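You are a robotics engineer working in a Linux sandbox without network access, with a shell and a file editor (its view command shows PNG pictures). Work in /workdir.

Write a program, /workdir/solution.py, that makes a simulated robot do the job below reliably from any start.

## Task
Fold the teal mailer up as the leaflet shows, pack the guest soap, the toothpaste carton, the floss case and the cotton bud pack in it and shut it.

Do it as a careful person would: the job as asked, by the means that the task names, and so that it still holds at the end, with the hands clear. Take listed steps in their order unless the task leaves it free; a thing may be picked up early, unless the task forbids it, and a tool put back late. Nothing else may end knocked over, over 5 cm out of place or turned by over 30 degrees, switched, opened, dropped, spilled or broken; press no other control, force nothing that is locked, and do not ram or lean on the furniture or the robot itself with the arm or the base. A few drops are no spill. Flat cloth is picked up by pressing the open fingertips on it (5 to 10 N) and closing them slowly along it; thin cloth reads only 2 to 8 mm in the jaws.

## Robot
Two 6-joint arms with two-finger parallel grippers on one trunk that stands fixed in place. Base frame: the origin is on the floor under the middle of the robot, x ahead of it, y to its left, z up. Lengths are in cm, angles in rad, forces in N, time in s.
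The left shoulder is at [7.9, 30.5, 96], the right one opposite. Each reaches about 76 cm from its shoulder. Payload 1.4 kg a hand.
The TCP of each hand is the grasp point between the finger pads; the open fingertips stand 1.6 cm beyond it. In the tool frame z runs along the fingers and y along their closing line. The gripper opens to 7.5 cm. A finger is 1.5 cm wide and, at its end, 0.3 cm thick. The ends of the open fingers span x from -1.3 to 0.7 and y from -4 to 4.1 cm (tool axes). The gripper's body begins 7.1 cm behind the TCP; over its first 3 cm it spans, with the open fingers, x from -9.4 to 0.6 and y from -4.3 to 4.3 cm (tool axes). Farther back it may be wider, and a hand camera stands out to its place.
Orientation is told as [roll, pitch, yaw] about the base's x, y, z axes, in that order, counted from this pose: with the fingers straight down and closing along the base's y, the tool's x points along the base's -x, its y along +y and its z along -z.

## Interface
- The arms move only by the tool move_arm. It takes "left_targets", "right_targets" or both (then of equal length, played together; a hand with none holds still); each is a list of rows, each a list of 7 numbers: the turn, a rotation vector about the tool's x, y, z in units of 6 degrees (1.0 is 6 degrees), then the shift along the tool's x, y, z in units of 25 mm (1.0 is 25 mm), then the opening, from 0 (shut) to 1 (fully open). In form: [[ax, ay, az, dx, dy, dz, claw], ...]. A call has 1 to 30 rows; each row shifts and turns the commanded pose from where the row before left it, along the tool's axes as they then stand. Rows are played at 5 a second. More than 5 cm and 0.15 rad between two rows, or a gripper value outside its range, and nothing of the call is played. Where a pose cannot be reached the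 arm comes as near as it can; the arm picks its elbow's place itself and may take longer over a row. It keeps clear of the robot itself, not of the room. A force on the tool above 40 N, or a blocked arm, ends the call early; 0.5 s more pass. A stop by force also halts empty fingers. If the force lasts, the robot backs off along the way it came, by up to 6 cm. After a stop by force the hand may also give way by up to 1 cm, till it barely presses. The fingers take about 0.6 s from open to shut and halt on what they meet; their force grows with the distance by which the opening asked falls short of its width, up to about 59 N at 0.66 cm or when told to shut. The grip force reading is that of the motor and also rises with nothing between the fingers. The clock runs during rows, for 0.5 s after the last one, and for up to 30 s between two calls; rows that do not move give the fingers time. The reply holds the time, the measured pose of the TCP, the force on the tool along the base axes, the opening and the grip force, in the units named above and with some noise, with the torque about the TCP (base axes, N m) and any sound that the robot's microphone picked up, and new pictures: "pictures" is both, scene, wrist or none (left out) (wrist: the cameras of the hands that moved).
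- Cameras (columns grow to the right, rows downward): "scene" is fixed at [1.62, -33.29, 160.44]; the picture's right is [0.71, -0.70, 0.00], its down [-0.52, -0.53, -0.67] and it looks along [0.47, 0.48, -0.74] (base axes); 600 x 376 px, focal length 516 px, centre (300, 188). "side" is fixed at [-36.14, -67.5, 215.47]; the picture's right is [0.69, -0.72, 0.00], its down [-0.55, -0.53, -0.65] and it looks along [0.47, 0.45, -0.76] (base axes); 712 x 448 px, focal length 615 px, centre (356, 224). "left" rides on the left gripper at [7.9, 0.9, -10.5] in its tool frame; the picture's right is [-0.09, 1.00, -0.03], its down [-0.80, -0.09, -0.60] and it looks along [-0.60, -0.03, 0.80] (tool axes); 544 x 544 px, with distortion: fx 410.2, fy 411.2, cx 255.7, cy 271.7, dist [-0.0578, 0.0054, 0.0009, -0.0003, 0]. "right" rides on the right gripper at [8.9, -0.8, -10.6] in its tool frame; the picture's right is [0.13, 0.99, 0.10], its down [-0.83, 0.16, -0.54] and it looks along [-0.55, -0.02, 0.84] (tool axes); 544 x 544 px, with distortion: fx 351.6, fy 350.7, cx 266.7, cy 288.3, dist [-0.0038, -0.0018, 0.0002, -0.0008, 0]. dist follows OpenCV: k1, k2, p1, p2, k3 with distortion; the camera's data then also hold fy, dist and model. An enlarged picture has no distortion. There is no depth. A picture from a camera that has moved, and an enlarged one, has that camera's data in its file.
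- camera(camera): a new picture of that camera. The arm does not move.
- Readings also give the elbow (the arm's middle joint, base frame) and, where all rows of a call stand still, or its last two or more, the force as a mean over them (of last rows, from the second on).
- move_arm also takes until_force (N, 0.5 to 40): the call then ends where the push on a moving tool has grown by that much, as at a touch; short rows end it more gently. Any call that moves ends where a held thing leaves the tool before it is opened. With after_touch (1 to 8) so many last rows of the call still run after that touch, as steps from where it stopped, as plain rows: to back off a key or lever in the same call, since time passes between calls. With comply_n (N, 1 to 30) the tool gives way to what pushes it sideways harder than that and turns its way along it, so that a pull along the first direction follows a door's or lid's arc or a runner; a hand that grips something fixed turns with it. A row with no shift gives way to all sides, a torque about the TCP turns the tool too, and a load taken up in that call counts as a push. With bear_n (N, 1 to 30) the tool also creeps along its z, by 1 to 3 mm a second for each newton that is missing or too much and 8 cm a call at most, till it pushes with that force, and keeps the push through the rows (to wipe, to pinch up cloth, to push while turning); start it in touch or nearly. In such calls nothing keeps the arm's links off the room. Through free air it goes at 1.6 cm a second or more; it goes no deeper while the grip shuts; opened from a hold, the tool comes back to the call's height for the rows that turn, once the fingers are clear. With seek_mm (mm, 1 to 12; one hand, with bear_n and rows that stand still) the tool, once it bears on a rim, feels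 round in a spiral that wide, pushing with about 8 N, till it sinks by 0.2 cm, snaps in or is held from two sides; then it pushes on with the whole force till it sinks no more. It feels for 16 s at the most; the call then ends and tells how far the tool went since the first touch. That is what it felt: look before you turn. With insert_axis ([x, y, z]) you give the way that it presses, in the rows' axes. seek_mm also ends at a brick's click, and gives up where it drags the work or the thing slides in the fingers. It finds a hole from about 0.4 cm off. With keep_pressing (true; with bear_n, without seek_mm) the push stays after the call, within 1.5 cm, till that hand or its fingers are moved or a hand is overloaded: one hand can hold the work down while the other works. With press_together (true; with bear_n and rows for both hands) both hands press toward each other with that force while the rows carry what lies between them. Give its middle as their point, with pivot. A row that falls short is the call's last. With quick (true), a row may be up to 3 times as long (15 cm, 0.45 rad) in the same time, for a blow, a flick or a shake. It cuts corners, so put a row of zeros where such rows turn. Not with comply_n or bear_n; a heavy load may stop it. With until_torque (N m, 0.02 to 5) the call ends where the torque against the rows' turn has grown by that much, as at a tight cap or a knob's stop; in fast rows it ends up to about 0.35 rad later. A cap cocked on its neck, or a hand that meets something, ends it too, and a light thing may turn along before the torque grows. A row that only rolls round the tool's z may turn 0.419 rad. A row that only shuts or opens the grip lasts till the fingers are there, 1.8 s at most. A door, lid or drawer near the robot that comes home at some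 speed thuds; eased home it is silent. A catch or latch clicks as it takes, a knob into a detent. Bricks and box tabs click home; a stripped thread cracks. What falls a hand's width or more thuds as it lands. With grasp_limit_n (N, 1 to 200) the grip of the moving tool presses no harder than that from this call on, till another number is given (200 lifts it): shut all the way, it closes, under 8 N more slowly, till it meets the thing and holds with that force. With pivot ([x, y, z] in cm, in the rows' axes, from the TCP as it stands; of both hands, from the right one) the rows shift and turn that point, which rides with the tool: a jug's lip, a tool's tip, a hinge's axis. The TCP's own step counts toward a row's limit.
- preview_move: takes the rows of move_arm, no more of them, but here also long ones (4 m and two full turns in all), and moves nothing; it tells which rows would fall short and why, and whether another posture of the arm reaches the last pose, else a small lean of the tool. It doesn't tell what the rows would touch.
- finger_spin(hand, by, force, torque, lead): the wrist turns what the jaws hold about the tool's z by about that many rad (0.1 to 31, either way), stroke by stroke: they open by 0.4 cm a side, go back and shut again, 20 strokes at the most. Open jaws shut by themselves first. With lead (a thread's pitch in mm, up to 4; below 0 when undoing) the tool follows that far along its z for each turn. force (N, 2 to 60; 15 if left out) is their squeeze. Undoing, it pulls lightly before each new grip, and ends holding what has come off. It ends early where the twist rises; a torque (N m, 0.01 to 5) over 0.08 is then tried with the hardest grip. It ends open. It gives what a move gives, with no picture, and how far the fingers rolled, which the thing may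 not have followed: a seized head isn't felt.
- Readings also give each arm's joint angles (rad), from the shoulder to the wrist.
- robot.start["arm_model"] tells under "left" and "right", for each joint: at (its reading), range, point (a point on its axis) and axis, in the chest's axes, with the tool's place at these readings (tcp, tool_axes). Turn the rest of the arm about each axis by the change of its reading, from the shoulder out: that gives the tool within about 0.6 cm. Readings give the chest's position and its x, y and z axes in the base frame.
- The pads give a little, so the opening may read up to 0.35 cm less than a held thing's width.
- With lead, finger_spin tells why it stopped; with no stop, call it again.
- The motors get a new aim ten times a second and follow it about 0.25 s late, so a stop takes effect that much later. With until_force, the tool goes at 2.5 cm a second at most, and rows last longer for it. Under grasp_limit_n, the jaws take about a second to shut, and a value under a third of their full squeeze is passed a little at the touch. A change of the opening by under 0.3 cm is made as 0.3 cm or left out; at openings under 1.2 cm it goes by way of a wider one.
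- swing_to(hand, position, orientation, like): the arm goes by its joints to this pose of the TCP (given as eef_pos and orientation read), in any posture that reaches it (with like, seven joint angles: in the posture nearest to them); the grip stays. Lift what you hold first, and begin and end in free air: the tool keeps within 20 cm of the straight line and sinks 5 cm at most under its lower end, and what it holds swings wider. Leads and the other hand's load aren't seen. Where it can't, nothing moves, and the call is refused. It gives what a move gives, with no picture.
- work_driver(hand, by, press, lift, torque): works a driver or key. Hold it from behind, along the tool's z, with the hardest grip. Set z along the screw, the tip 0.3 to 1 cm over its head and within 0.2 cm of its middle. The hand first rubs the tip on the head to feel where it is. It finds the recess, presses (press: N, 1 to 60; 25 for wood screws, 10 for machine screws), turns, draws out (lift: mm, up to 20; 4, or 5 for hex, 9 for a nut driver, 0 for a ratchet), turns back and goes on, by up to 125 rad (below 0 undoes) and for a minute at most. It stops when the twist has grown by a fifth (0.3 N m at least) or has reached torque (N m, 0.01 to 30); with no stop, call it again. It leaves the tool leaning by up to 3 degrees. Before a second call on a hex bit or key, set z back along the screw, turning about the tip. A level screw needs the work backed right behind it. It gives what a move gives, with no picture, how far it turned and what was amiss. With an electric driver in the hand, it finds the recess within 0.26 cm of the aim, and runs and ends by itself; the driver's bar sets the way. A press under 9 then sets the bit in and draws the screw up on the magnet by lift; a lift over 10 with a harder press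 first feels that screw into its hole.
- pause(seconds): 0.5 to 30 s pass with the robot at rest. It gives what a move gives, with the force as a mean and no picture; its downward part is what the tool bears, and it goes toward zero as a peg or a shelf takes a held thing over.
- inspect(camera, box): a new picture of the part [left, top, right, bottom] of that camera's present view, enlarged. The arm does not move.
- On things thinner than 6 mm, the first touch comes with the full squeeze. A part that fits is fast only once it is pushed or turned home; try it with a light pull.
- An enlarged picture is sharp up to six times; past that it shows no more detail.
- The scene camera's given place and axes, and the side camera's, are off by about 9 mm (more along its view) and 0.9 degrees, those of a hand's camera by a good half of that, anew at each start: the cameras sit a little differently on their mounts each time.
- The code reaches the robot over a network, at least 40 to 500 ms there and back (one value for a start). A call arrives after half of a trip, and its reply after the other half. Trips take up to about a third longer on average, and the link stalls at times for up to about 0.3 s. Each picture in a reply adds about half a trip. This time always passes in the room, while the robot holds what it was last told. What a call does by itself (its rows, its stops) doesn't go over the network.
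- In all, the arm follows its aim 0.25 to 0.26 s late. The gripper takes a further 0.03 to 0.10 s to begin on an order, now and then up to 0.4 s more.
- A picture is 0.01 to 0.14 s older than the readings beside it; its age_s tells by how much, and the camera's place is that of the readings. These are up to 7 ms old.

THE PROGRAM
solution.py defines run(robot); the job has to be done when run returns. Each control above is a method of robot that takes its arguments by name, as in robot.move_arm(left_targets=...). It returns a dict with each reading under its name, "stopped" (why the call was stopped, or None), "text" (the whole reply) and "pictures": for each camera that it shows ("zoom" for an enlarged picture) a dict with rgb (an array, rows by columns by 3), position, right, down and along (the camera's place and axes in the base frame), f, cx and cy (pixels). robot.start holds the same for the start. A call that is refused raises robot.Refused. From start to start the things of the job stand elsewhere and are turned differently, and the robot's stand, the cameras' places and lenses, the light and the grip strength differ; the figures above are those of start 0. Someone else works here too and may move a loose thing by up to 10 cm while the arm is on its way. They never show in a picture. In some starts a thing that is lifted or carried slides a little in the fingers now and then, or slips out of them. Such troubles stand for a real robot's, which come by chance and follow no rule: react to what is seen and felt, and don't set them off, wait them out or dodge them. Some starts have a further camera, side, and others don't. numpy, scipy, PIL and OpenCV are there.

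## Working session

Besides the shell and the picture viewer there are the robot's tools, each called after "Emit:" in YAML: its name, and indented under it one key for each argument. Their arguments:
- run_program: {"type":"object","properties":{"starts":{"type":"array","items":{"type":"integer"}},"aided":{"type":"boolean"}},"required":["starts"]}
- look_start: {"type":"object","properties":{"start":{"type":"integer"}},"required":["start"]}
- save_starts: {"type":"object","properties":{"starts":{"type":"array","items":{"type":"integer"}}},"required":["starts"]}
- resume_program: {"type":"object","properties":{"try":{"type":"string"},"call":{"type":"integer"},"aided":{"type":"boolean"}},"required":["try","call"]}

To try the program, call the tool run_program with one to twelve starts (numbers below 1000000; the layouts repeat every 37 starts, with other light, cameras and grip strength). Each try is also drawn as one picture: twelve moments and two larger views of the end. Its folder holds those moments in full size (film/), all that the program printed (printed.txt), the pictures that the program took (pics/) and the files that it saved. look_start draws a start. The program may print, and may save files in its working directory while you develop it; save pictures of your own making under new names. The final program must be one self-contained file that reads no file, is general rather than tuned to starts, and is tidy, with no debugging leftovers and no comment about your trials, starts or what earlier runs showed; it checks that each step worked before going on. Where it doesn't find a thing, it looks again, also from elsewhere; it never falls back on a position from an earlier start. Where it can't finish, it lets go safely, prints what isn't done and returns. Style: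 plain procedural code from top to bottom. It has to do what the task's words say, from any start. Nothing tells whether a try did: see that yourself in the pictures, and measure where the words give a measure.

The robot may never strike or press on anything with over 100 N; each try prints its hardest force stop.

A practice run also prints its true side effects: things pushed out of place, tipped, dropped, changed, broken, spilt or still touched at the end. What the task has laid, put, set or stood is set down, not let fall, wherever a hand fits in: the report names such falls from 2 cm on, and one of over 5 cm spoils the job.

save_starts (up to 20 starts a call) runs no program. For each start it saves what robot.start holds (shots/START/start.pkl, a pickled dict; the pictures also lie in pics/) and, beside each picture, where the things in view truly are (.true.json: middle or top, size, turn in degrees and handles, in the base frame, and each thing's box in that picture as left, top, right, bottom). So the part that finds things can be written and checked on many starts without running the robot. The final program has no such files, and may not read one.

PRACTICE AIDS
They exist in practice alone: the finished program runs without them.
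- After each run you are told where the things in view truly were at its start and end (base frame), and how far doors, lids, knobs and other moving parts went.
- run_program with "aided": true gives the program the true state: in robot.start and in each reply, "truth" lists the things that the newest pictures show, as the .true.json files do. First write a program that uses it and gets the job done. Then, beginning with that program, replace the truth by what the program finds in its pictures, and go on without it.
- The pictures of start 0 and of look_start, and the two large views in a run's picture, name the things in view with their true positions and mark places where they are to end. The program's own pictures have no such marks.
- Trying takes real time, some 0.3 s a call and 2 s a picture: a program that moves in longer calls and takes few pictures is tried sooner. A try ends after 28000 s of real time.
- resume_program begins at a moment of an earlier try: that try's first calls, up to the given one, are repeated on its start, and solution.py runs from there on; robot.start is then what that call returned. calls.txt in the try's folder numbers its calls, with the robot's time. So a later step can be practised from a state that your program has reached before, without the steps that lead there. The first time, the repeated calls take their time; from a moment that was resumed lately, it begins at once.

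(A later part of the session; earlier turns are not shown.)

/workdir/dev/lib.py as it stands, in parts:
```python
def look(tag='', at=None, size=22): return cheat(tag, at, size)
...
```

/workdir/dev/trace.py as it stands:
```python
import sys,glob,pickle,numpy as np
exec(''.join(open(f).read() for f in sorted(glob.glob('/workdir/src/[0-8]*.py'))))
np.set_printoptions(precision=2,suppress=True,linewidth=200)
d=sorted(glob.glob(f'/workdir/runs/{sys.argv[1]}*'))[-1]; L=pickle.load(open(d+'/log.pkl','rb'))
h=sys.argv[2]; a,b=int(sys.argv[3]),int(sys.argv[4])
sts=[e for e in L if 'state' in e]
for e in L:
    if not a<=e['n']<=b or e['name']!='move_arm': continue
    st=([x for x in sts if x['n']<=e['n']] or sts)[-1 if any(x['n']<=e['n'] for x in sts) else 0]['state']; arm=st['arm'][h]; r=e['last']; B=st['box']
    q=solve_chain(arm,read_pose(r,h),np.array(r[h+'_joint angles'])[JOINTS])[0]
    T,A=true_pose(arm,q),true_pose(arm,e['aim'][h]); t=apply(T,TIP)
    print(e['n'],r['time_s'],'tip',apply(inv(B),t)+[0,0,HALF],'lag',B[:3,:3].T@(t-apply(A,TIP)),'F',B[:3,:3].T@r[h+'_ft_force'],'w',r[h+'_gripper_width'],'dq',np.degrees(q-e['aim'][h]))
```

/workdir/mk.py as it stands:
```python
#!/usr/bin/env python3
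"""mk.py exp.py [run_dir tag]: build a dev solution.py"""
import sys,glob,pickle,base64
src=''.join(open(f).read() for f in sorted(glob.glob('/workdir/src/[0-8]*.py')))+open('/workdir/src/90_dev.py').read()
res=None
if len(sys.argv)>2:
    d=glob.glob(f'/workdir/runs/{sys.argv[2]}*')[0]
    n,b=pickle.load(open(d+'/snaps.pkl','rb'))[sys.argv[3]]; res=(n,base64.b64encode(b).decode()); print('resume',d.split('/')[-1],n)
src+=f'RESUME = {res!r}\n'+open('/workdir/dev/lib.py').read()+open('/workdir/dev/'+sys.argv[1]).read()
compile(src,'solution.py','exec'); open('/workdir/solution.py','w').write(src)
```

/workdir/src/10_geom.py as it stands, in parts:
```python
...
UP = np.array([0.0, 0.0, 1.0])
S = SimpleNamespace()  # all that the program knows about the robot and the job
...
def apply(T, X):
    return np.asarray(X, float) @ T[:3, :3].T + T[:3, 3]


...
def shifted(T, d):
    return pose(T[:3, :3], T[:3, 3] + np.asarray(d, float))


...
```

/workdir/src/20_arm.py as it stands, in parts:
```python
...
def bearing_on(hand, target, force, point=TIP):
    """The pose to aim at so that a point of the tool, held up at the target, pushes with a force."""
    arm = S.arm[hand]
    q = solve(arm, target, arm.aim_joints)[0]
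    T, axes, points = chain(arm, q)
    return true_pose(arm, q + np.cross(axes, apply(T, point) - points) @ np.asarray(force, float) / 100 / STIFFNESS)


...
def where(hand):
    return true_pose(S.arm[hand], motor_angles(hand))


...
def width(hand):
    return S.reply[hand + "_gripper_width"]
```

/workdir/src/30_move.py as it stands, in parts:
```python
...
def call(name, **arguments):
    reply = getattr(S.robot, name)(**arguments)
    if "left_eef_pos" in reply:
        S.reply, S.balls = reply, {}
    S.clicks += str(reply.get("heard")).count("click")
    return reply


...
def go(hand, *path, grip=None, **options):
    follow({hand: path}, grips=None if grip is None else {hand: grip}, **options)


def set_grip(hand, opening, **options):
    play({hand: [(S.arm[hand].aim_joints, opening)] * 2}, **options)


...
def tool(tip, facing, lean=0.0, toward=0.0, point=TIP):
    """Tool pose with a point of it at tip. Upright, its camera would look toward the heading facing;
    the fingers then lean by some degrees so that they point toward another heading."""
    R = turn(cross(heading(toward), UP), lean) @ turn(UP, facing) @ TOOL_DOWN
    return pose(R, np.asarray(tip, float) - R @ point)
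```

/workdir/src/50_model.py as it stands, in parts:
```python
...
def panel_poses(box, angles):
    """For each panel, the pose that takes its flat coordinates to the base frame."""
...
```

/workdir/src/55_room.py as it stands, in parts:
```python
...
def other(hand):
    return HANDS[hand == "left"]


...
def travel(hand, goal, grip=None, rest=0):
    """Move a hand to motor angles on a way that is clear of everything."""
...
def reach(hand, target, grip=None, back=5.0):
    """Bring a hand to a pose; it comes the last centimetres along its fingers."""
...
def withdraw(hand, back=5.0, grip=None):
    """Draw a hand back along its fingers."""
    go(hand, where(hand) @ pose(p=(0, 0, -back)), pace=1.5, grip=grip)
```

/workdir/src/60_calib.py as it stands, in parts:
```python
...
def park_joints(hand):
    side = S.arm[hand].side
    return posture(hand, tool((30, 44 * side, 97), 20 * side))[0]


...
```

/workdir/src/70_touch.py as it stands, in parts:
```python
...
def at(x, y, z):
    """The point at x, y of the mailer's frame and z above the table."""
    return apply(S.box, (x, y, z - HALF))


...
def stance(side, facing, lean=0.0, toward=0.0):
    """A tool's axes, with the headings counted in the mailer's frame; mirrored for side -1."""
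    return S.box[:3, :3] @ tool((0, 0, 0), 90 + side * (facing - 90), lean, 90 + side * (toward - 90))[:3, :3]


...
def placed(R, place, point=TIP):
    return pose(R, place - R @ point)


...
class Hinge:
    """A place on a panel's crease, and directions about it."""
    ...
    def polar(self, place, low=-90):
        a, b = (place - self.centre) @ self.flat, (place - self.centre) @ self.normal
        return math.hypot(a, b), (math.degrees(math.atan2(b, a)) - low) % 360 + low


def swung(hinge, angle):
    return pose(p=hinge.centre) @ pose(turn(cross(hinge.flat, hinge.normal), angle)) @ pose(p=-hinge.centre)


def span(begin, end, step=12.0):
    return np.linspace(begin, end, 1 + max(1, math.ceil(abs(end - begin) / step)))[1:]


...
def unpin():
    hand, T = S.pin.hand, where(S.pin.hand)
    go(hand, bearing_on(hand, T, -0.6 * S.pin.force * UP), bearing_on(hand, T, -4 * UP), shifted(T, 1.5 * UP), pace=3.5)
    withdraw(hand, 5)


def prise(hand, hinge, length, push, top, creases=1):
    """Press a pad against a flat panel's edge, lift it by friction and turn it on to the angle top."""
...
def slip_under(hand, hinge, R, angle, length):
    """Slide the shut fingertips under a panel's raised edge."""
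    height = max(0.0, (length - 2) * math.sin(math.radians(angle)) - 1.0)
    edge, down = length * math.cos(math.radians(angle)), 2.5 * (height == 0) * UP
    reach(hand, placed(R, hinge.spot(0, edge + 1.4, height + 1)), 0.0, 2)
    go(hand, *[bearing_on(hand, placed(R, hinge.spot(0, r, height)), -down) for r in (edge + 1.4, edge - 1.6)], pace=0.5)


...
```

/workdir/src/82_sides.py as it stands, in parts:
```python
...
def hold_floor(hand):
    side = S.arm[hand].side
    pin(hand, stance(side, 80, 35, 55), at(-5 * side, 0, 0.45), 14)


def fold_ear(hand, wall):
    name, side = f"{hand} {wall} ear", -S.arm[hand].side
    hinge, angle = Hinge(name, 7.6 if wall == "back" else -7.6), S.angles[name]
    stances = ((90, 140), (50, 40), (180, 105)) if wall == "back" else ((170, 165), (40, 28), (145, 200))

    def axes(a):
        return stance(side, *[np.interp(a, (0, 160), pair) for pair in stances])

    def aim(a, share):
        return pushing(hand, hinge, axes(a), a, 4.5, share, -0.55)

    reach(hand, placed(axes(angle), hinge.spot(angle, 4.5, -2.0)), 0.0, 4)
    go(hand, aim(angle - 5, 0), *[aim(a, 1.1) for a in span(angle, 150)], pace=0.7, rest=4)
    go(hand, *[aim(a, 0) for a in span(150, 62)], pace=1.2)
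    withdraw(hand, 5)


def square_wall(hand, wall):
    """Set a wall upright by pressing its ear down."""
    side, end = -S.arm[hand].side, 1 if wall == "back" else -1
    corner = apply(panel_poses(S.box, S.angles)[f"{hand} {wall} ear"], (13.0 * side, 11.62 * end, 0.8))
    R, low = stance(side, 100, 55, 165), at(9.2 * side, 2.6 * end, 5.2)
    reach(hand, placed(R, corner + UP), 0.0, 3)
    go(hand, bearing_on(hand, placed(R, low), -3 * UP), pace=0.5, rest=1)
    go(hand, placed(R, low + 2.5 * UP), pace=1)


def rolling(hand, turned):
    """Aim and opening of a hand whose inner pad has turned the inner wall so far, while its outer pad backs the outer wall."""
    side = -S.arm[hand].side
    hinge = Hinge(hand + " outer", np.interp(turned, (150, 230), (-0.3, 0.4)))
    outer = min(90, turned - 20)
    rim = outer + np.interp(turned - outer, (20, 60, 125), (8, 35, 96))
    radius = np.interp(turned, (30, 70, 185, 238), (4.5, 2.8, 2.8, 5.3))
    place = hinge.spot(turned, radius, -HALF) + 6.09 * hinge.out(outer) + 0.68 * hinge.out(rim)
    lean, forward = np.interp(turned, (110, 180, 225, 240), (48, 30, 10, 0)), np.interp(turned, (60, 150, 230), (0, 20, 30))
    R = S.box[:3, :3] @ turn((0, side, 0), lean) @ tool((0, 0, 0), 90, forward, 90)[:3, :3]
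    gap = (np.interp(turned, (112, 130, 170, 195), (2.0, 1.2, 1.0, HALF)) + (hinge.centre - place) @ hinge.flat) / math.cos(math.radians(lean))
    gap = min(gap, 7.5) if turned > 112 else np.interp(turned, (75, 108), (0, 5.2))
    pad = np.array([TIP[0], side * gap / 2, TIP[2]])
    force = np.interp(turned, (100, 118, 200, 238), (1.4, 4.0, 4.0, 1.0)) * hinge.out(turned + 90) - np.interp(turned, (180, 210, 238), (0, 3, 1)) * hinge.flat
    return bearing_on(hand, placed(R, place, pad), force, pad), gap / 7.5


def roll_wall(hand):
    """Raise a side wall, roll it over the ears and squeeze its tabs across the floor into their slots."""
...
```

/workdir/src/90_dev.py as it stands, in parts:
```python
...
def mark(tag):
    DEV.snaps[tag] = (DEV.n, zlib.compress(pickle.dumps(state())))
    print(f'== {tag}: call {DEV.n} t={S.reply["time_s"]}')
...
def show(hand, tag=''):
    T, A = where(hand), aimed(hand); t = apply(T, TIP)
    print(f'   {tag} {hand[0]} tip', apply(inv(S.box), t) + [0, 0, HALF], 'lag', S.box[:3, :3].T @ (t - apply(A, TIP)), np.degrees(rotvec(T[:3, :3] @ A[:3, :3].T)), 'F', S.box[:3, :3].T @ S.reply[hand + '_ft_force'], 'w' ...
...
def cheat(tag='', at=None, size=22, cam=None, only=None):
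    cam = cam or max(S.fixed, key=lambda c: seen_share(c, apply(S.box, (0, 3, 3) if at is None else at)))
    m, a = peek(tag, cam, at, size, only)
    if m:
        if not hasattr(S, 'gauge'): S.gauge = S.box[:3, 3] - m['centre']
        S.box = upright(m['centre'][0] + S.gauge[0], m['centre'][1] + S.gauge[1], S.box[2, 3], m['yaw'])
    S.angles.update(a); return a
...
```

Emit:
resume_program:
  try: "059_start12"
  call: 265
  aided: true

```text
start 12: the program ran to its end; ended at 795 s after 156 calls; force stops 0; side effects: none; picture: runs/060_start12/film.png
truly, at the start (base frame, cm): teal mailer middle [43.4, -0.2, 73.6], turned -156.0 degrees; guest soap middle [31.8, -34.0, 74.5], turned 145.0 degrees; teal mailer inside top [43.6, -0.6, 73.8], turned -156.0 degrees; toothpaste carton middle [44.9, 27.2, 74.5], turned 177.0 degrees; floss case middle [40.2, -30.4, 74.3], turned -172.0 degrees; cotton bud pack middle [28.5, 38.1, 74.4], turned 172.0 degrees; teal mailer right front ear middle [28.3, 2.8, 73.6], turned to -0.0 degrees (shut 90.0, open 0.0); teal mailer front wall middle [39.8, 8.0, 73.6], turned to 0.0 degrees (shut 90.0, open 0.0); teal mailer right back ear middle [35.4, -13.3, 73.6], turned to 0.0 degrees (shut 90.0, open 0.0); teal mailer right wall top middle [28.0, -6.9, 73.6], turned to 0.0 degrees (shut 90.0, open 0.0); teal mailer right outer wall middle [31.1, -5.6, 73.6], turned to -0.0 degrees (shut 90.0, open 0.0); teal mailer right inner wall middle [25.0, -8.3, 73.6], turned to 0.0 degrees (shut 90.0, open 0.0); teal mailer right lid wing middle [40.1, -21.1, 73.6], turned to 0.0 degrees (shut 90.0, open 0.0); teal mailer back wall middle [47.0, -8.4, 73.6], turned to -0.0 degrees (shut 90.0, open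 0.0); teal mailer left front ear middle [51.4, 13.0, 73.6], turned to -0.0 degrees (shut 90.0, open 0.0); teal mailer lid middle [50.5, -16.4, 73.6], turned to -0.0 degrees (shut 90.0, open 0.0)
truly, at the end (base frame, cm): teal mailer middle [40.8, -0.7, 73.6], turned -93.0 degrees; guest soap middle [31.8, -34.0, 74.5], turned 145.0 degrees; teal mailer inside top [41.2, -0.7, 73.8], turned -93.0 degrees; toothpaste carton middle [44.1, 47.6, 74.5], turned -180.0 degrees; floss case middle [40.2, -30.4, 74.3], turned -172.0 degrees; cotton bud pack middle [28.5, 38.1, 74.4], turned 172.0 degrees; teal mailer right inner wall middle [39.8, -20.8, 73.8], turned to 0.2 degrees (shut 90.0, open 0.0); teal mailer right wall top middle [39.9, -17.4, 73.7], turned to 0.2 degrees (shut 90.0, open 0.0); teal mailer left wall top middle [41.6, 14.0, 78.3], turned to 35.0 degrees (shut 90.0, open 0.0); teal mailer right front ear middle [35.5, -12.6, 76.6], turned to 32.3 degrees (shut 90.0, open 0.0); teal mailer right lid wing middle [47.3, -12.0, 85.7], turned to 38.3 degrees (shut 90.0, open 0.0); teal mailer left inner wall middle [41.5, 11.5, 80.3], turned to 67.2 degrees (shut 90.0, open 0.0); teal mailer right outer wall middle [40.1, -14.1, 73.7], turned to 0.8 degrees (shut 90.0, open 0.0); teal mailer left outer wall middle [41.5, 11.8, 75.8], turned to 45.7 degrees (shut 90.0, open 0.0); teal mailer left lid wing middle [48.5, 9.9, 85.7], turned to 38.6 degrees (shut 90.0, open 0.0); teal mailer left front ear middle [37.9, 9.8, 76.7], turned to 82.9 degrees (shut 90.0, open 0.0)
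truly, parts that move: teal mailer right front ear turns from 90 (shut) to 0 (open) degrees: -0 at the start, -22.4 to 158.5 on the way, 32.3 at the end; teal mailer front wall turns from 90 (shut) to 0 (open) degrees: 0 at the start, 0 to 144.4 on the way, 86.4 at the end; teal mailer right back ear turns from 90 (shut) to 0 (open) degrees: 0 at the start, -27.3 to 153.2 on the way, 82 at the end; teal mailer right wall top turns from 90 (shut) to 0 (open) degrees: 0 at the start, 0 to 0.5 on the way, 0.2 at the end; teal mailer right outer wall turns from 90 (shut) to 0 (open) degrees: -0 at the start, -0 to 1 on the way, 0.8 at the end; teal mailer right inner wall turns from 90 (shut) to 0 (open) degrees: 0 at the start, 0 to 0.3 on the way, 0.2 at the end; teal mailer right lid wing turns from 90 (shut) to 0 (open) degrees: 0 at the start, 0 to 74.5 on the way, 38.3 at the end; teal mailer back wall turns from 90 (shut) to 0 (open) degrees: -0 at the start, -0 to 146.1 on the way, 85.3 at the end
84.5 LbackE=110.2 LfrontE=110.1 Louter=62.8
[329] pressed ([41.6, 0.7, 73.6], -86.0, 0) LbackE=83.2 LfrontE=82.2 Linner=70.1 Louter=50.5 Lrim=36.6
[334] end ([41.6, 0.6, 73.6], -86.0, 0) Linner=67.3 Lrim=35.1
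== leftside: call 334 t=626.7
[338] pinned ([41.6, 0.0, 73.6], -85.0, 0) back=87.4 front=88.3 LbackE=112.1 LfrontE=120.2 Linner=83.4 Louter=70.0 Lrim=33.8 lid=-17.7
 6/4.1   prise -0.4
[346] prised ([40.7, 2.4, 73.6], -84.0, 0) front=87.6 LbackE=91.5 LfrontE=86.4 Linner=81.4 Louter=61.8 Lrim=37.3
[347]  ([40.7, 2.4, 73.6], -84.0, 0) 
== rightprised: call 347 t=650.2
[353] rolled ([40.7, 2.7, 73.6], -84.0, 0) back=86.1 front=86.5 LbackE=85.2 LfrontE=85.4 Linner=80.5 Louter=59.6
   squeeze 12 2.16
   squeeze 24 0.24
[358] down ([40.7, 2.8, 73.6], -84.0, 0) back=88.3 front=88.1 LbackE=86.5 LfrontE=86.3 RbackE=88.4 RfrontE=88.5
[362] out ([40.7, 2.8, 73.6], -84.0, 0) back=86.2 front=86.5 LbackE=85.2 LfrontE=85.4 RbackE=82.1 RfrontE=84.8
== rightout: call 362 t=676.9
    r tip [ 9.4  -0.63  5.79] lag [-1.09  1.98  1.83] [ 3.27 -4.47 -0.63] F [0.41 0.06 1.5 ] w 0.0
[367] 8 ([40.7, 2.8, 73.6], -84.0, 0) 
    r tip [ 9.39 -1.03  5.29] lag [-1.57  2.94  2.52] [ 4.72 -6.06 -0.58] F [ 0.23 -0.73  2.3 ] w 0.0
[369] 12 ([40.7, 2.8, 73.6], -84.0, 0) 
    r tip [ 9.3  -1.47  4.63] lag [-2.14  3.91  2.97] [ 6.51 -7.77 -0.97] F [0.54 0.35 2.8 ] w 0.0
[371] 16 ([40.7, 2.8, 73.6], -84.0, 0) 
    r tip [10.55 -4.3   1.8 ] lag [-1.4   2.52  1.15] [ 3.43 -4.95 -0.18] F [-1.38  4.07  3.3 ] w 0.0
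[373] 20 ([40.7, 2.8, 73.6], -84.0, 0) Linner=81.0 RfrontE=2.8
[375] pressed ([40.7, 2.9, 73.6], -84.0, 0) Louter=58.7 RfrontE=31.9
[380] end ([40.7, 2.9, 73.6], -84.0, 0) LbackE=83.1 LfrontE=83.7 Linner=67.3 Louter=50.7 Lrim=35.1
== rightside: call 380 t=708.5
w 0.24
[386] held ([40.7, 0.2, 73.6], -89.0, 0) back=82.7 front=89.3 LfrontE=86.1 Louter=49.9
[391] over ([41.3, 1.1, 73.6], -84.0, 0) front=88.0 LfrontE=84.9 Louter=48.8 lid=-14.6 Rwing=74.5
[394]  ([40.7, 0.7, 73.6], -88.0, 0) back=85.3 front=89.1 LfrontE=85.8 Rwing=38.5
[399] free ([40.7, 0.7, 73.6], -88.0, 0) front=86.4 LfrontE=83.5 lid=-15.5
w 0.24
[406] held ([40.6, 0.3, 73.6], -90.0, 0) back=82.8 front=89.1 LfrontE=85.7
[411] over ([41.1, -0.9, 73.6], -95.0, 0) flap=71.9 front=88.4 Linner=65.6 Lwing=74.7
[414]  ([40.8, -0.7, 73.6], -93.0, 0) back=85.5 Linner=67.2 Louter=45.7 Lwing=38.6
[419] free ([40.8, -0.7, 73.6], -93.0, 0) front=86.4 LfrontE=82.9
[421] end ([40.8, -0.7, 73.6], -93.0, 0) 
== wings: call 421 t=795.2
```

```bash
cd /workdir; head -27 runs/060*/printed.txt | sed 's/(\[4.*, 0) //'; python3 dev/trace.py 060 left 304 316 | cut -c1-90;  sed 's/(\[4.*, 0) //' runs/049*/printed.txt | cut -c1-200
```

```text
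== staged: call 271 t=528.6
[277] squared back=82.4
[282] squared front=86.6
 2/6.4 5/6.4 7/6.5 9/6.5 13/6.5 16/6.5 19/6.5 22/6.5 29/6.5 35/6.5 43/6.5   prise 0.6
[300] prised LfrontE=74.4 Linner=10.6
[301]  
== leftprised: call 301 t=572.0
[307] rolled back=81.4 front=80.6 LbackE=92.2 LfrontE=92.7 Linner=87.0 Louter=90.2 Lrim=64.0
   squeeze 12 2.19
   squeeze 24 1.0
[312] down back=82.4 front=82.4 LbackE=89.8 LfrontE=89.8 Linner=116.5 Lrim=63.2
[316] out LbackE=85.3 LfrontE=85.3 Linner=70.2 Louter=69.4 Lrim=37.2
== leftout: call 316 t=599.1
    l tip [-8.93 -0.11  6.92] lag [1.36 1.87 2.67] [-1.13 -5.58 -0.16] F [0.81 0.04 7.1 ] w 0.0
[321] 8 LbackE=90.0 LfrontE=90.0 Linner=78.7 Louter=52.8 Lrim=39.0
    l tip [-8.29 -0.13  6.67] lag [2.36 2.9  3.52] [-2.92 -8.1  -0.57] F [ 2.44 -0.97  9.6 ] w 0.0
[323] 12 back=83.0 front=83.0 LbackE=101.8 LfrontE=101.7 Linner=79.7 Louter=58.8 Lrim=37.7
    l tip [-8.19 -0.18  6.53] lag [2.85 3.94 4.43] [ -3.36 -10.48  -0.74] F [ 1.74 -0.92 14.1 ] w 0.0
[325] 16 LbackE=105.1 LfrontE=105.1 Louter=60.4
    l tip [-8.01 -0.23  6.45] lag [3.44 5.   5.33] [ -3.86 -12.99  -1.12] F [ 1.52 -1.21 17.1 ] w 0.0
[327] 20 back=84.5 front=84.5 LbackE=110.2 LfrontE=110.1 Louter=62.8
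[329] pressed LbackE=83.2 LfrontE=82.2 Linner=70.1 Louter=50.5 Lrim=36.6
[334] end Linner=67.3 Lrim=35.1
== leftside: call 334 t=626.7
[338] pinned back=87.4 front=88.3 LbackE=112.1 LfrontE=120.2 Linner=83.4 Louter=70.0 Lrim=33.8 lid=-17.7
 6/4.1   prise -0.4
[346] prised front=87.6 LbackE=91.5 LfrontE=86.4 Linner=81.4 Louter=61.8 Lrim=37.3
304 578.1 tip [-23.25   0.12   0.28] lag [-1.29  0.44  1.05] F [-6.26  0.84  8.1 ] w 0.0 d
305 584.8 tip [-9.78 -0.67  7.07] lag [-0.12  0.36  0.55] F [-2.82 -0.2   3.8 ] w 4.48 dq 
306 588.8 tip [-8.68  0.45  2.09] lag [0.   0.17 0.56] F [-1.48 -1.1   2.5 ] w 3.65 dq [ 0
308 590.2 tip [-9.39  0.5   1.8 ] lag [-0.31  0.09  0.6 ] F [-2.16 -0.75  3.7 ] w 2.19 dq 
309 591.5 tip [-10.03   0.57   1.71] lag [-0.66  0.16  0.51] F [-0.98 -1.13  4.5 ] w 1.0 d
310 592.9 tip [-10.15   0.63   1.74] lag [-0.11  0.22  0.53] F [-1.64 -0.49  3.8 ] w 0.92 
311 595.1 tip [-10.19   0.51   1.54] lag [1.41 2.71 2.63] F [-1.85 -0.67  7.4 ] w 0.92 dq 
313 596.3 tip [-10.15   0.63   1.59] lag [0.03 0.11 0.05] F [-0.97 -1.03  0.3 ] w 0.92 dq 
314 597.5 tip [-10.01   0.61   1.62] lag [0.17 0.09 0.08] F [-0.76  0.55  0.8 ] w 3.0 dq [
315 599.1 tip [-9.99 -2.82  7.53] lag [-0.05  0.17 -0.09] F [-0.   1.4 -0.1] w 3.0 dq [ 0.
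[372] pinned 
 1/6.4 2/6.4 5/6.4 6/6.4 9/6.4 12/6.4 15/6.4 19/6.4 22/6.4 28/6.4 34/6.4 41/6.5   prise 1.4
[391] prised Linner=9.5
== prised: call 391 t=701.9
[397] rolled LfrontE=89.8 Linner=52.9 Louter=90.3 Lrim=99.2
   squeeze 12 2.78
   squeeze 24 1.94
   squeeze 36 0.89
  ~~ 402 ['heard: click, click']
[403] down front=88.9 Linner=100.1 Lrim=80.3
[407] out Linner=98.9
[412] pressed 
[417] end 
== sides: call 417 t=749.6
```

```bash
cd /workdir; cat > dev/x40.py <<'E'
def main(robot):
    hand = 'left'; side = -1
    edge = apply(panel_poses(S.box, S.angles)[hand + " inner"], (23.2 * side, 0, 0))
    hinge = Hinge(hand + " outer", -0.3)
    radius, angle = hinge.polar(edge)
    slip_under(hand, hinge, stance(side, 90, 48, 180), angle, radius); mark('under')
    aims, openings = zip(*[rolling(hand, a) for a in span(30, 240, 8)])
    go(hand, *aims, grip=openings, pace=0.8, rest=1)
    look('rolled')
    R = stance(side, 90, 30, 90)
    go(hand, placed(R, at(9.6 * side, 0.4, 2.0)), grip=1.5 / 7.5, rest=2, grasp_limit_n=200); look('closed'); print(width(hand))
    R = stance(side, 90, 48, 90)
    go(hand, placed(R, at(9.9 * side, 3.8, 2.6)), grip=1.0 / 7.5, rest=2, pace=0.7); look('tilted', (-10, 0, 4), 10); show(hand); mark('tilted')
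    T = placed(R, at(9.9 * side, 3.8, 1.2))
    for f in (0, 5, 10, 15, 20):
        go(hand, bearing_on(hand, T, -f * UP, np.array([0.5, 0, -7])), pace=0.7, rest=1); look(f, (-10, 0, 4), 10); show(hand)
    go(hand, T, pace=0.7); set_grip(hand, 0.4); withdraw(hand, 7); look('out')
E
./mk.py x40.py 060 leftprised
```

```text
resume 060_start12 301
```

Emit:
resume_program:
  try: "060_start12"
  call: 301
  aided: true

```text
start 12: the program ran to its end; ended at 609 s after 25 calls; force stops 0; side effects: kit box is still touched; kit box left side is still touched; kit box left inner is still touched; picture: runs/061_start12/film.png
truly, at the start (base frame, cm): teal mailer middle [43.4, -0.2, 73.6], turned -156.0 degrees; guest soap middle [31.8, -34.0, 74.5], turned 145.0 degrees; teal mailer inside top [43.6, -0.6, 73.8], turned -156.0 degrees; toothpaste carton middle [44.9, 27.2, 74.5], turned 177.0 degrees; floss case middle [40.2, -30.4, 74.3], turned -172.0 degrees; cotton bud pack middle [28.5, 38.1, 74.4], turned 172.0 degrees; teal mailer right front ear middle [28.3, 2.8, 73.6], turned to -0.0 degrees (shut 90.0, open 0.0); teal mailer front wall middle [39.8, 8.0, 73.6], turned to 0.0 degrees (shut 90.0, open 0.0); teal mailer right back ear middle [35.4, -13.3, 73.6], turned to 0.0 degrees (shut 90.0, open 0.0); teal mailer right wall top middle [28.0, -6.9, 73.6], turned to 0.0 degrees (shut 90.0, open 0.0); teal mailer right outer wall middle [31.1, -5.6, 73.6], turned to -0.0 degrees (shut 90.0, open 0.0); teal mailer right inner wall middle [25.0, -8.3, 73.6], turned to 0.0 degrees (shut 90.0, open 0.0); teal mailer right lid wing middle [40.1, -21.1, 73.6], turned to 0.0 degrees (shut 90.0, open 0.0); teal mailer back wall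 middle [47.0, -8.4, 73.6], turned to -0.0 degrees (shut 90.0, open 0.0); teal mailer left front ear middle [51.4, 13.0, 73.6], turned to -0.0 degrees (shut 90.0, open 0.0); teal mailer lid middle [50.5, -16.4, 73.6], turned to -0.0 degrees (shut 90.0, open 0.0)
truly, at the end (base frame, cm): teal mailer middle [42.6, 0.5, 73.6], turned -91.0 degrees; guest soap middle [31.8, -34.0, 74.5], turned 145.0 degrees; teal mailer inside top [43.0, 0.5, 73.8], turned -91.0 degrees; toothpaste carton middle [44.1, 47.6, 74.5], turned -180.0 degrees; floss case middle [40.2, -30.4, 74.3], turned -172.0 degrees; cotton bud pack middle [28.5, 38.1, 74.4], turned 172.0 degrees; teal mailer left wall top middle [42.7, 10.9, 80.0], turned to 41.2 degrees (shut 90.0, open 0.0); teal mailer left inner wall middle [42.7, 8.0, 79.0], turned to 76.1 degrees (shut 90.0, open 0.0); teal mailer left front ear middle [39.1, 10.6, 76.9], turned to 89.0 degrees (shut 90.0, open 0.0); teal mailer left outer wall middle [42.7, 11.0, 76.7], turned to 86.9 degrees (shut 90.0, open 0.0); teal mailer right front ear middle [38.7, -9.7, 76.9], turned to 84.7 degrees (shut 90.0, open 0.0); teal mailer right back ear middle [46.1, -9.9, 76.9], turned to 82.0 degrees (shut 90.0, open 0.0); teal mailer left back ear middle [46.4, 10.5, 76.9], turned to 88.9 degrees (shut 90.0, open 0.0); teal mailer front wall middle [36.3, 0.6, 76.6], turned to 82.8 degrees (shut 90.0, open 0.0); teal mailer right outer wall middle [42.3, -12.9, 73.6], turned to 0.0 degrees (shut 90.0, open 0.0); teal mailer back wall middle [48.8, 0.4, 76.7], turned to 82.7 degrees (shut 90.0, open 0.0)
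truly, parts that move: teal mailer right front ear turns from 90 (shut) to 0 (open) degrees: -0 at the start, -0 to 84.8 on the way, 84.7 at the end; teal mailer front wall turns from 90 (shut) to 0 (open) degrees: 0 at the start, 0 to 92.3 on the way, 82.8 at the end; teal mailer right back ear turns from 90 (shut) to 0 (open) degrees: 0 at the start, 0 to 82 on the way, 82 at the end; teal mailer right wall top turns from 90 (shut) to 0 (open) degrees: 0 at the start, 0 to 0.2 on the way, 0.2 at the end; teal mailer right outer wall turns from 90 (shut) to 0 (open) degrees: -0 at the start, -0 to -0 on the way, 0 at the end; teal mailer right inner wall turns from 90 (shut) to 0 (open) degrees: 0 at the start, 0 to 0 on the way, -0 at the end; teal mailer right lid wing turns from 90 (shut) to 0 (open) degrees: 0 at the start, 0 to 0.1 on the way, 0.1 at the end; teal mailer back wall turns from 90 (shut) to 0 (open) degrees: -0 at the start, -0 to 82.8 on the way, 82.7 at the end
== under: call 304 t=578.1
[307] rolled ([41.6, 0.7, 73.6], -86.0, 0) back=81.5 front=80.6 LbackE=91.7 LfrontE=92.2 Linner=88.5 Louter=90.0 Lrim=63.8
[309] closed ([41.6, 0.7, 73.6], -86.0, 0) front=81.2 LbackE=90.3 LfrontE=90.5 Linner=109.1
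1.54
  !! 310 stopped in row 4 (left hand): the held thing left the tool; the commanded pose is now the measured one []
[312] tilted ([42.2, 0.6, 73.6], -89.0, 0) front=82.1 Linner=118.7 Lrim=60.5
    l tip [-10.25   1.69   1.96] lag [-0.05 -0.99 -0.65] [ 0.13  2.71 -0.75] F [ 0.29 -0.51 -0.5 ] w 1.0
== tilted: call 312 t=593.5
[314] 0 ([42.6, 0.5, 73.6], -91.0, 0) Linner=116.4 Lrim=63.3
    l tip [-10.23   2.19   1.85] lag [-0.12 -0.87  0.64] [ 1.56  1.5  -1.13] F [-3.08 -6.65 10.4 ] w 1.05
[316] 5 ([42.6, 0.5, 73.6], -91.0, 0) Linner=115.5 Lrim=64.3
    l tip [-10.28   2.17   1.82] lag [0.71 0.69 2.41] [-0.23 -2.1  -1.07] F [-2.08 -7.04 16.2 ] w 1.03
[318] 10 ([42.6, 0.5, 73.6], -91.0, 0) Linner=114.3 Lrim=65.6
    l tip [-10.37   2.14   1.81] lag [1.54 2.31 4.06] [-1.69 -5.76 -0.96] F [-2.15 -8.74 21.7 ] w 1.05
[320] 15 ([42.6, 0.5, 73.6], -91.0, 0) Linner=113.5 Lrim=66.3
    l tip [-10.41   2.1    1.77] lag [2.46 3.99 5.56] [-3.34 -9.32 -0.88] F [-2.46 -8.24 26.3 ] w 1.08
[322] 20 ([42.6, 0.5, 73.6], -91.0, 0) Lrim=66.9
    l tip [-10.58   1.91   1.28] lag [3.29 5.59 6.49] [ -4.89 -12.33  -0.86] F [-3.16 -8.06 30.1 ] w 1.08
[326] out ([42.6, 0.5, 73.6], -91.0, 0) LbackE=89.0 LfrontE=89.0 Linner=76.4 Louter=87.0 Lrim=41.2
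```

```bash
cd /workdir; cat > dev/x41.py <<'E'
def clamp_ears(hand):
    side = -S.arm[hand].side
    T = placed(stance(side, 90, 28, 90), at(9.9 * side, 0.2, 0.6))
    reach(hand, shifted(T, 1.4 * UP), 0.6, 6)
    set_grip(hand, 0.0, grasp_limit_n=6); look('pinched'); print(width(hand))
    go(hand, T, bearing_on(hand, T, -16 * UP), pace=0.6, rest=1)
    S.pin = SimpleNamespace(hand=hand, pose=T, force=16)
def main(robot):
    hand = 'left'; travel(hand, park_joints(hand))
    unpin(); clamp_ears('right'); look('clamped'); show('right'); mark('clamped')
    prise(hand, Hinge(hand + ' rim', 0), 6.74, 10, 36, 2); look('prised'); cheat('', cam=hand); mark('prised')
    roll_wall(hand); look('out'); mark('out')
E
./mk.py x41.py 060 staged
```

```text
resume 060_start12 271
```

Emit:
resume_program:
  try: "060_start12"
  call: 271
  aided: true

```text
start 12: the program ran to its end; ended at 598 s after 43 calls; force stops 0; side effects: kit box right front ear is still touched; picture: runs/062_start12/film.png
truly, at the start (base frame, cm): teal mailer middle [43.4, -0.2, 73.6], turned -156.0 degrees; guest soap middle [31.8, -34.0, 74.5], turned 145.0 degrees; teal mailer inside top [43.6, -0.6, 73.8], turned -156.0 degrees; toothpaste carton middle [44.9, 27.2, 74.5], turned 177.0 degrees; floss case middle [40.2, -30.4, 74.3], turned -172.0 degrees; cotton bud pack middle [28.5, 38.1, 74.4], turned 172.0 degrees; teal mailer right front ear middle [28.3, 2.8, 73.6], turned to -0.0 degrees (shut 90.0, open 0.0); teal mailer front wall middle [39.8, 8.0, 73.6], turned to 0.0 degrees (shut 90.0, open 0.0); teal mailer right back ear middle [35.4, -13.3, 73.6], turned to 0.0 degrees (shut 90.0, open 0.0); teal mailer right wall top middle [28.0, -6.9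, 73.6], turned to 0.0 degrees (shut 90.0, open 0.0); teal mailer right outer wall middle [31.1, -5.6, 73.6], turned to -0.0 degrees (shut 90.0, open 0.0); teal mailer right inner wall middle [25.0, -8.3, 73.6], turned to 0.0 degrees (shut 90.0, open 0.0); teal mailer right lid wing middle [40.1, -21.1, 73.6], turned to 0.0 degrees (shut 90.0, open 0.0); teal mailer back wall middle [47.0, -8.4, 73.6], turned to -0.0 degrees (shut 90.0, open 0.0); teal mailer left front ear middle [51.4, 13.0, 73.6], turned to -0.0 degrees (shut 90.0, open 0.0); teal mailer lid middle [50.5, -16.4, 73.6], turned to -0.0 degrees (shut 90.0, open 0.0)
truly, at the end (base frame, cm): teal mailer middle [41.6, 0.8, 73.6], turned -86.0 degrees; guest soap middle [31.8, -34.0, 74.5], turned 145.0 degrees; teal mailer inside top [42.0, 0.8, 73.8], turned -86.0 degrees; toothpaste carton middle [44.1, 47.6, 74.5], turned -180.0 degrees; floss case middle [40.2, -30.4, 74.3], turned -172.0 degrees; cotton bud pack middle [28.5, 38.1, 74.4], turned 172.0 degrees; teal mailer right front ear middle [39.1, -9.5, 76.4], turned to 87.8 degrees (shut 90.0, open 0.0); teal mailer right outer wall middle [42.5, -12.6, 73.7], turned to 0.8 degrees (shut 90.0, open 0.0); teal mailer right back ear middle [46.6, -9.7, 77.1], turned to 72.8 degrees (shut 90.0, open 0.0); teal mailer left front ear middle [37.8, 10.8, 76.4], turned to 84.8 degrees (shut 90.0, open 0.0); teal mailer right wall top middle [42.7, -16.0, 73.7], turned to 0.2 degrees (shut 90.0, open 0.0); teal mailer left back ear middle [45.1, 11.3, 77.1], turned to 83.0 degrees (shut 90.0, open 0.0); teal mailer left outer wall middle [40.7, 14.1, 73.6], turned to -0.0 degrees (shut 90.0, open 0.0); teal mailer right inner wall middle [42.9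, -19.3, 73.8], turned to -0.0 degrees (shut 90.0, open 0.0); teal mailer left wall top middle [40.5, 17.5, 73.8], turned to 24.3 degrees (shut 90.0, open 0.0); teal mailer front wall middle [35.8, 0.4, 76.7], turned to 92.3 degrees (shut 90.0, open 0.0)
truly, parts that move: teal mailer right front ear turns from 90 (shut) to 0 (open) degrees: -0 at the start, -0 to 91.3 on the way, 87.8 at the end; teal mailer front wall turns from 90 (shut) to 0 (open) degrees: 0 at the start, 0 to 92.3 on the way, 92.3 at the end; teal mailer right back ear turns from 90 (shut) to 0 (open) degrees: 0 at the start, 0 to 82 on the way, 72.8 at the end; teal mailer right wall top turns from 90 (shut) to 0 (open) degrees: 0 at the start, 0 to 0.2 on the way, 0.2 at the end; teal mailer right outer wall turns from 90 (shut) to 0 (open) degrees: -0 at the start, -0 to 0.8 on the way, 0.8 at the end; teal mailer right inner wall turns from 90 (shut) to 0 (open) degrees: 0 at the start, 0 to 0 on the way, -0 at the end; teal mailer right lid wing turns from 90 (shut) to 0 (open) degrees: 0 at the start, 0 to 0.1 on the way, 0.1 at the end; teal mailer back wall turns from 90 (shut) to 0 (open) degrees: -0 at the start, -0 to 75.2 on the way, 74.5 at the end
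[278] pinched ([41.6, 0.9, 73.6], -86.0, 0) RfrontE=91.3
0.22
[280] clamped ([41.6, 0.8, 73.6], -86.0, 0) back=75.2 front=92.3 RbackE=72.0 RfrontE=82.8
    r tip [10.75 -0.22  0.61] lag [-2.34  6.05  4.46] [  5.06 -12.63  -1.9 ] F [ 1.59 -1.61 17.7 ] w 0.24
== clamped: call 280 t=544.9
 3/6.5 6/6.5 7/6.5 10/6.5 12/6.5 15/6.5 18/6.5 22/6.5 28/6.5 34/6.5 40/6.6   prise 0.9
[298] prised ([41.6, 0.8, 73.6], -86.0, 0) back=74.5 Linner=8.6 Lrim=-1.0 RbackE=72.8 RfrontE=85.4
[299]  ([41.6, 0.8, 73.6], -86.0, 0) 
== prised: call 299 t=569.6
[305] rolled ([41.6, 0.8, 73.6], -86.0, 0) Linner=10.5 Lrim=24.3 RfrontE=87.6 Router=0.8
   squeeze 12 1.78
   squeeze 24 0.24
[310] down ([41.6, 0.8, 73.6], -86.0, 0) LfrontE=84.7
[314] out ([41.6, 0.8, 73.6], -86.0, 0) 
== out: call 314 t=597.5
```

```bash
cd /workdir; python3 - <<'E'
s=open('src/82_sides.py').read()
s=s.replace("def fold_ear(hand, wall):","def fold_ear(hand, wall, hold=0):")
s=s.replace("""for a in span(angle, 150)], pace=0.7, rest=4)
    go(hand, *[aim(a, 0) for a in span(150, 62)], pace=1.2)""","""for a in span(angle, 172)], pace=0.7, rest=4)
    for _ in range(hold): call("pause", seconds=30)
    cheat('over', cam=hand)
    go(hand, *[aim(a, 0) for a in span(170, 70)], pace=1.2)""")
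a=s.index("def square_wall"); b=s.index("def rolling")
s=s[:a]+'''def square_wall(hand, wall):
    """Set a wall upright by its ear."""
    side, end, before = -S.arm[hand].side, 1 if wall == "back" else -1, S.angles[wall]
    hinge, T = Hinge(wall), placed(stance(side, 90, 35 + 10 * end, 90), at(9.85 * side, 2.2 * end, 3.2))
    reach(hand, shifted(T, apply(swung(hinge, before - 90), T[:3, 3]) - T[:3, 3]), 0.4, 5)
    set_grip(hand, 0.0, grasp_limit_n=8)
    go(hand, shifted(T, apply(swung(hinge, 8), T[:3, 3]) - T[:3, 3]), pace=0.4, rest=2)
    cheat('squaring', cam=hand)
    go(hand, where(hand))
    set_grip(hand, 0.4, grasp_limit_n=200)
    withdraw(hand, 6)


'''+s[b:]
open('src/82_sides.py','w').write(s)
E
cat > dev/x42.py <<'E'
def main(robot):
    g = S.gauge; T = tool((45 + g[0], 27.2 + g[1], S.table + 0.4), -3); reach('left', T, 0.7); set_grip('left', 0, grasp_limit_n=6)
    T2 = tool((45, 48, S.table + 0.4), 0); go('left', shifted(T, 3 * UP), shifted(T2, 3 * UP), T2, pace=1.5); set_grip('left', 0.7, grasp_limit_n=200); withdraw('left', 10); mark('staged')
    holds = [0, 1, 4, 0]
    for hand in ('right', 'left'):
        hold_floor(other(hand)); look('pinned')
        for wall in ('back', 'front'):
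            fold_ear(hand, wall, holds.pop(0)); look(wall); cheat('', cam=hand)
        if hand == 'right': travel(hand, park_joints(hand)); unpin(); travel(other(hand), park_joints(other(hand)))
    look('ears'); mark('ears')
    for wall in ('back', 'front'):
        square_wall(hand, wall); look('squared')
    mark('squared')
    prise(hand, Hinge(hand + ' rim', 0), 6.74, 10, 36, 2); look('prised'); cheat('', cam=hand); mark('prised')
    roll_wall(hand); look('out'); mark('out')
E
./mk.py x42.py 059 C
```

```text
resume 059_start12 219
```

Emit:
resume_program:
  try: "059_start12"
  call: 219
  aided: true

```text
start 12: the program ran to its end; ended at 765 s after 114 calls; force stops 0; side effects: kit box is still touched; kit box left roll is still touched; kit box left inner is still touched; picture: runs/063_start12/film.png
truly, at the start (base frame, cm): teal mailer middle [43.4, -0.2, 73.6], turned -156.0 degrees; guest soap middle [31.8, -34.0, 74.5], turned 145.0 degrees; teal mailer inside top [43.6, -0.6, 73.8], turned -156.0 degrees; toothpaste carton middle [44.9, 27.2, 74.5], turned 177.0 degrees; floss case middle [40.2, -30.4, 74.3], turned -172.0 degrees; cotton bud pack middle [28.5, 38.1, 74.4], turned 172.0 degrees; teal mailer right front ear middle [28.3, 2.8, 73.6], turned to -0.0 degrees (shut 90.0, open 0.0); teal mailer front wall middle [39.8, 8.0, 73.6], turned to 0.0 degrees (shut 90.0, open 0.0); teal mailer right back ear middle [35.4, -13.3, 73.6], turned to 0.0 degrees (shut 90.0, open 0.0); teal mailer right wall top middle [28.0, -6.9, 73.6], turned to 0.0 degrees (shut 90.0, open 0.0); teal mailer right outer wall middle [31.1, -5.6, 73.6], turned to -0.0 degrees (shut 90.0, open 0.0); teal mailer right inner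 wall middle [25.0, -8.3, 73.6], turned to 0.0 degrees (shut 90.0, open 0.0); teal mailer right lid wing middle [40.1, -21.1, 73.6], turned to 0.0 degrees (shut 90.0, open 0.0); teal mailer back wall middle [47.0, -8.4, 73.6], turned to -0.0 degrees (shut 90.0, open 0.0); teal mailer left front ear middle [51.4, 13.0, 73.6], turned to -0.0 degrees (shut 90.0, open 0.0); teal mailer lid middle [50.5, -16.4, 73.6], turned to -0.0 degrees (shut 90.0, open 0.0)
truly, at the end (base frame, cm): teal mailer middle [41.5, 0.5, 73.6], turned -87.0 degrees; guest soap middle [31.8, -34.0, 74.5], turned 145.0 degrees; teal mailer inside top [41.9, 0.5, 73.8], turned -87.0 degrees; toothpaste carton middle [44.1, 47.5, 74.5], turned 180.0 degrees; floss case middle [40.2, -30.4, 74.3], turned -172.0 degrees; cotton bud pack middle [28.5, 38.1, 74.4], turned 172.0 degrees; teal mailer left wall top middle [41.0, 11.4, 80.0], turned to 31.6 degrees (shut 90.0, open 0.0); teal mailer left inner wall middle [41.2, 8.4, 79.5], turned to 81.4 degrees (shut 90.0, open 0.0); teal mailer left front ear middle [37.6, 10.3, 76.7], turned to 90.0 degrees (shut 90.0, open 0.0); teal mailer right front ear middle [38.5, -9.6, 76.7], turned to 91.0 degrees (shut 90.0, open 0.0); teal mailer left outer wall middle [41.0, 11.2, 76.7], turned to 83.3 degrees (shut 90.0, open 0.0); teal mailer right back ear middle [45.7, -9.2, 76.9], turned to 91.7 degrees (shut 90.0, open 0.0); teal mailer front wall middle [35.4, 0.2, 76.6], turned to 86.2 degrees (shut 90.0, open 0.0); teal mailer right outer wall middle [42.1, -12.9, 73.6], turned to 0.0 degrees (shut 90.0, open 0.0); teal mailer left back ear middle [44.8, 10.7, 76.9], turned to 88.8 degrees (shut 90.0, open 0.0); teal mailer back wall middle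 [47.9, 0.8, 76.7], turned to 81.0 degrees (shut 90.0, open 0.0)
truly, parts that move: teal mailer right front ear turns from 90 (shut) to 0 (open) degrees: -0 at the start, -22.4 to 172 on the way, 91 at the end; teal mailer front wall turns from 90 (shut) to 0 (open) degrees: 0 at the start, 0 to 144.4 on the way, 86.2 at the end; teal mailer right back ear turns from 90 (shut) to 0 (open) degrees: 0 at the start, -27.3 to 171 on the way, 91.7 at the end; teal mailer right wall top turns from 90 (shut) to 0 (open) degrees: 0 at the start, 0 to 0.4 on the way, 0.3 at the end; teal mailer right outer wall turns from 90 (shut) to 0 (open) degrees: -0 at the start, -0 to 0.2 on the way, 0 at the end; teal mailer right inner wall turns from 90 (shut) to 0 (open) degrees: 0 at the start, 0 to 0 on the way, -0 at the end; teal mailer right lid wing turns from 90 (shut) to 0 (open) degrees: 0 at the start, 0 to 0.1 on the way, 0.1 at the end; teal mailer back wall turns from 90 (shut) to 0 (open) degrees: -0 at the start, -0 to 146.1 on the way, 81 at the end
== staged: call 225 t=423.4
[229] pinned ([40.8, 0.3, 73.6], -90.0, 0) 
[234] over ([40.8, 0.3, 73.6], -90.0, 0) back=74.3 RbackE=171.0
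[237] back ([40.8, 0.3, 73.6], -90.0, 0) RbackE=91.9
[238]  ([40.8, 0.3, 73.6], -90.0, 0) 
[244] over ([41.4, 0.6, 73.6], -87.0, 0) front=74.5 RfrontE=172.0
[247] front ([41.4, 0.6, 73.6], -87.0, 0) RfrontE=103.6
[248]  ([41.4, 0.6, 73.6], -87.0, 0) 
[256] pinned ([41.4, 0.7, 73.6], -87.0, 0) front=76.1 RfrontE=91.0
[265] over ([41.5, 0.7, 73.6], -87.0, 0) back=69.5 LbackE=172.0
[268] back ([41.5, 0.7, 73.6], -87.0, 0) LbackE=103.6
[269]  ([41.5, 0.7, 73.6], -87.0, 0) 
[274] over ([41.5, 0.7, 73.6], -87.0, 0) front=78.8 LfrontE=172.0
[277] front ([41.5, 0.7, 73.6], -87.0, 0) LfrontE=92.7
[278]  ([41.5, 0.7, 73.6], -87.0, 0) 
[279] ears ([41.5, 0.7, 73.6], -87.0, 0) 
== ears: call 279 t=682.4
[284] squaring ([41.5, 0.6, 73.6], -87.0, 0) back=74.1 LbackE=92.3
[288] squared ([41.5, 0.6, 73.6], -87.0, 0) 
[293] squaring ([41.5, 0.6, 73.6], -87.0, 0) front=91.6 LfrontE=90.5
[297] squared ([41.5, 0.6, 73.6], -87.0, 0) front=86.6
== squared: call 297 t=709.7
 3/6.4 5/6.4 7/6.5 9/6.5 12/6.5 15/6.5 18/6.5 23/6.5 30/6.5 38/6.5   prise 0.4
[314] prised ([41.5, 0.6, 73.6], -87.0, 0) Linner=7.6 Lrim=-0.8
[315]  ([41.5, 0.6, 73.6], -87.0, 0) 
== prised: call 315 t=733.0
[321] rolled ([41.5, 0.6, 73.6], -87.0, 0) LfrontE=97.3 Linner=106.5 Louter=90.7 Lrim=32.6
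   squeeze 12 3.78
   squeeze 24 3.48
   squeeze 36 3.1
   squeeze 200 2.16
   squeeze 200 1.0
[329] down ([41.6, 0.5, 73.6], -88.0, 0) back=80.8 LbackE=89.9 LfrontE=90.0 Linner=121.6 Lrim=48.0
[333] out ([41.5, 0.5, 73.6], -87.0, 0) LbackE=88.8 Linner=81.4 Louter=83.3 Lrim=31.6
== out: call 333 t=765.2
```

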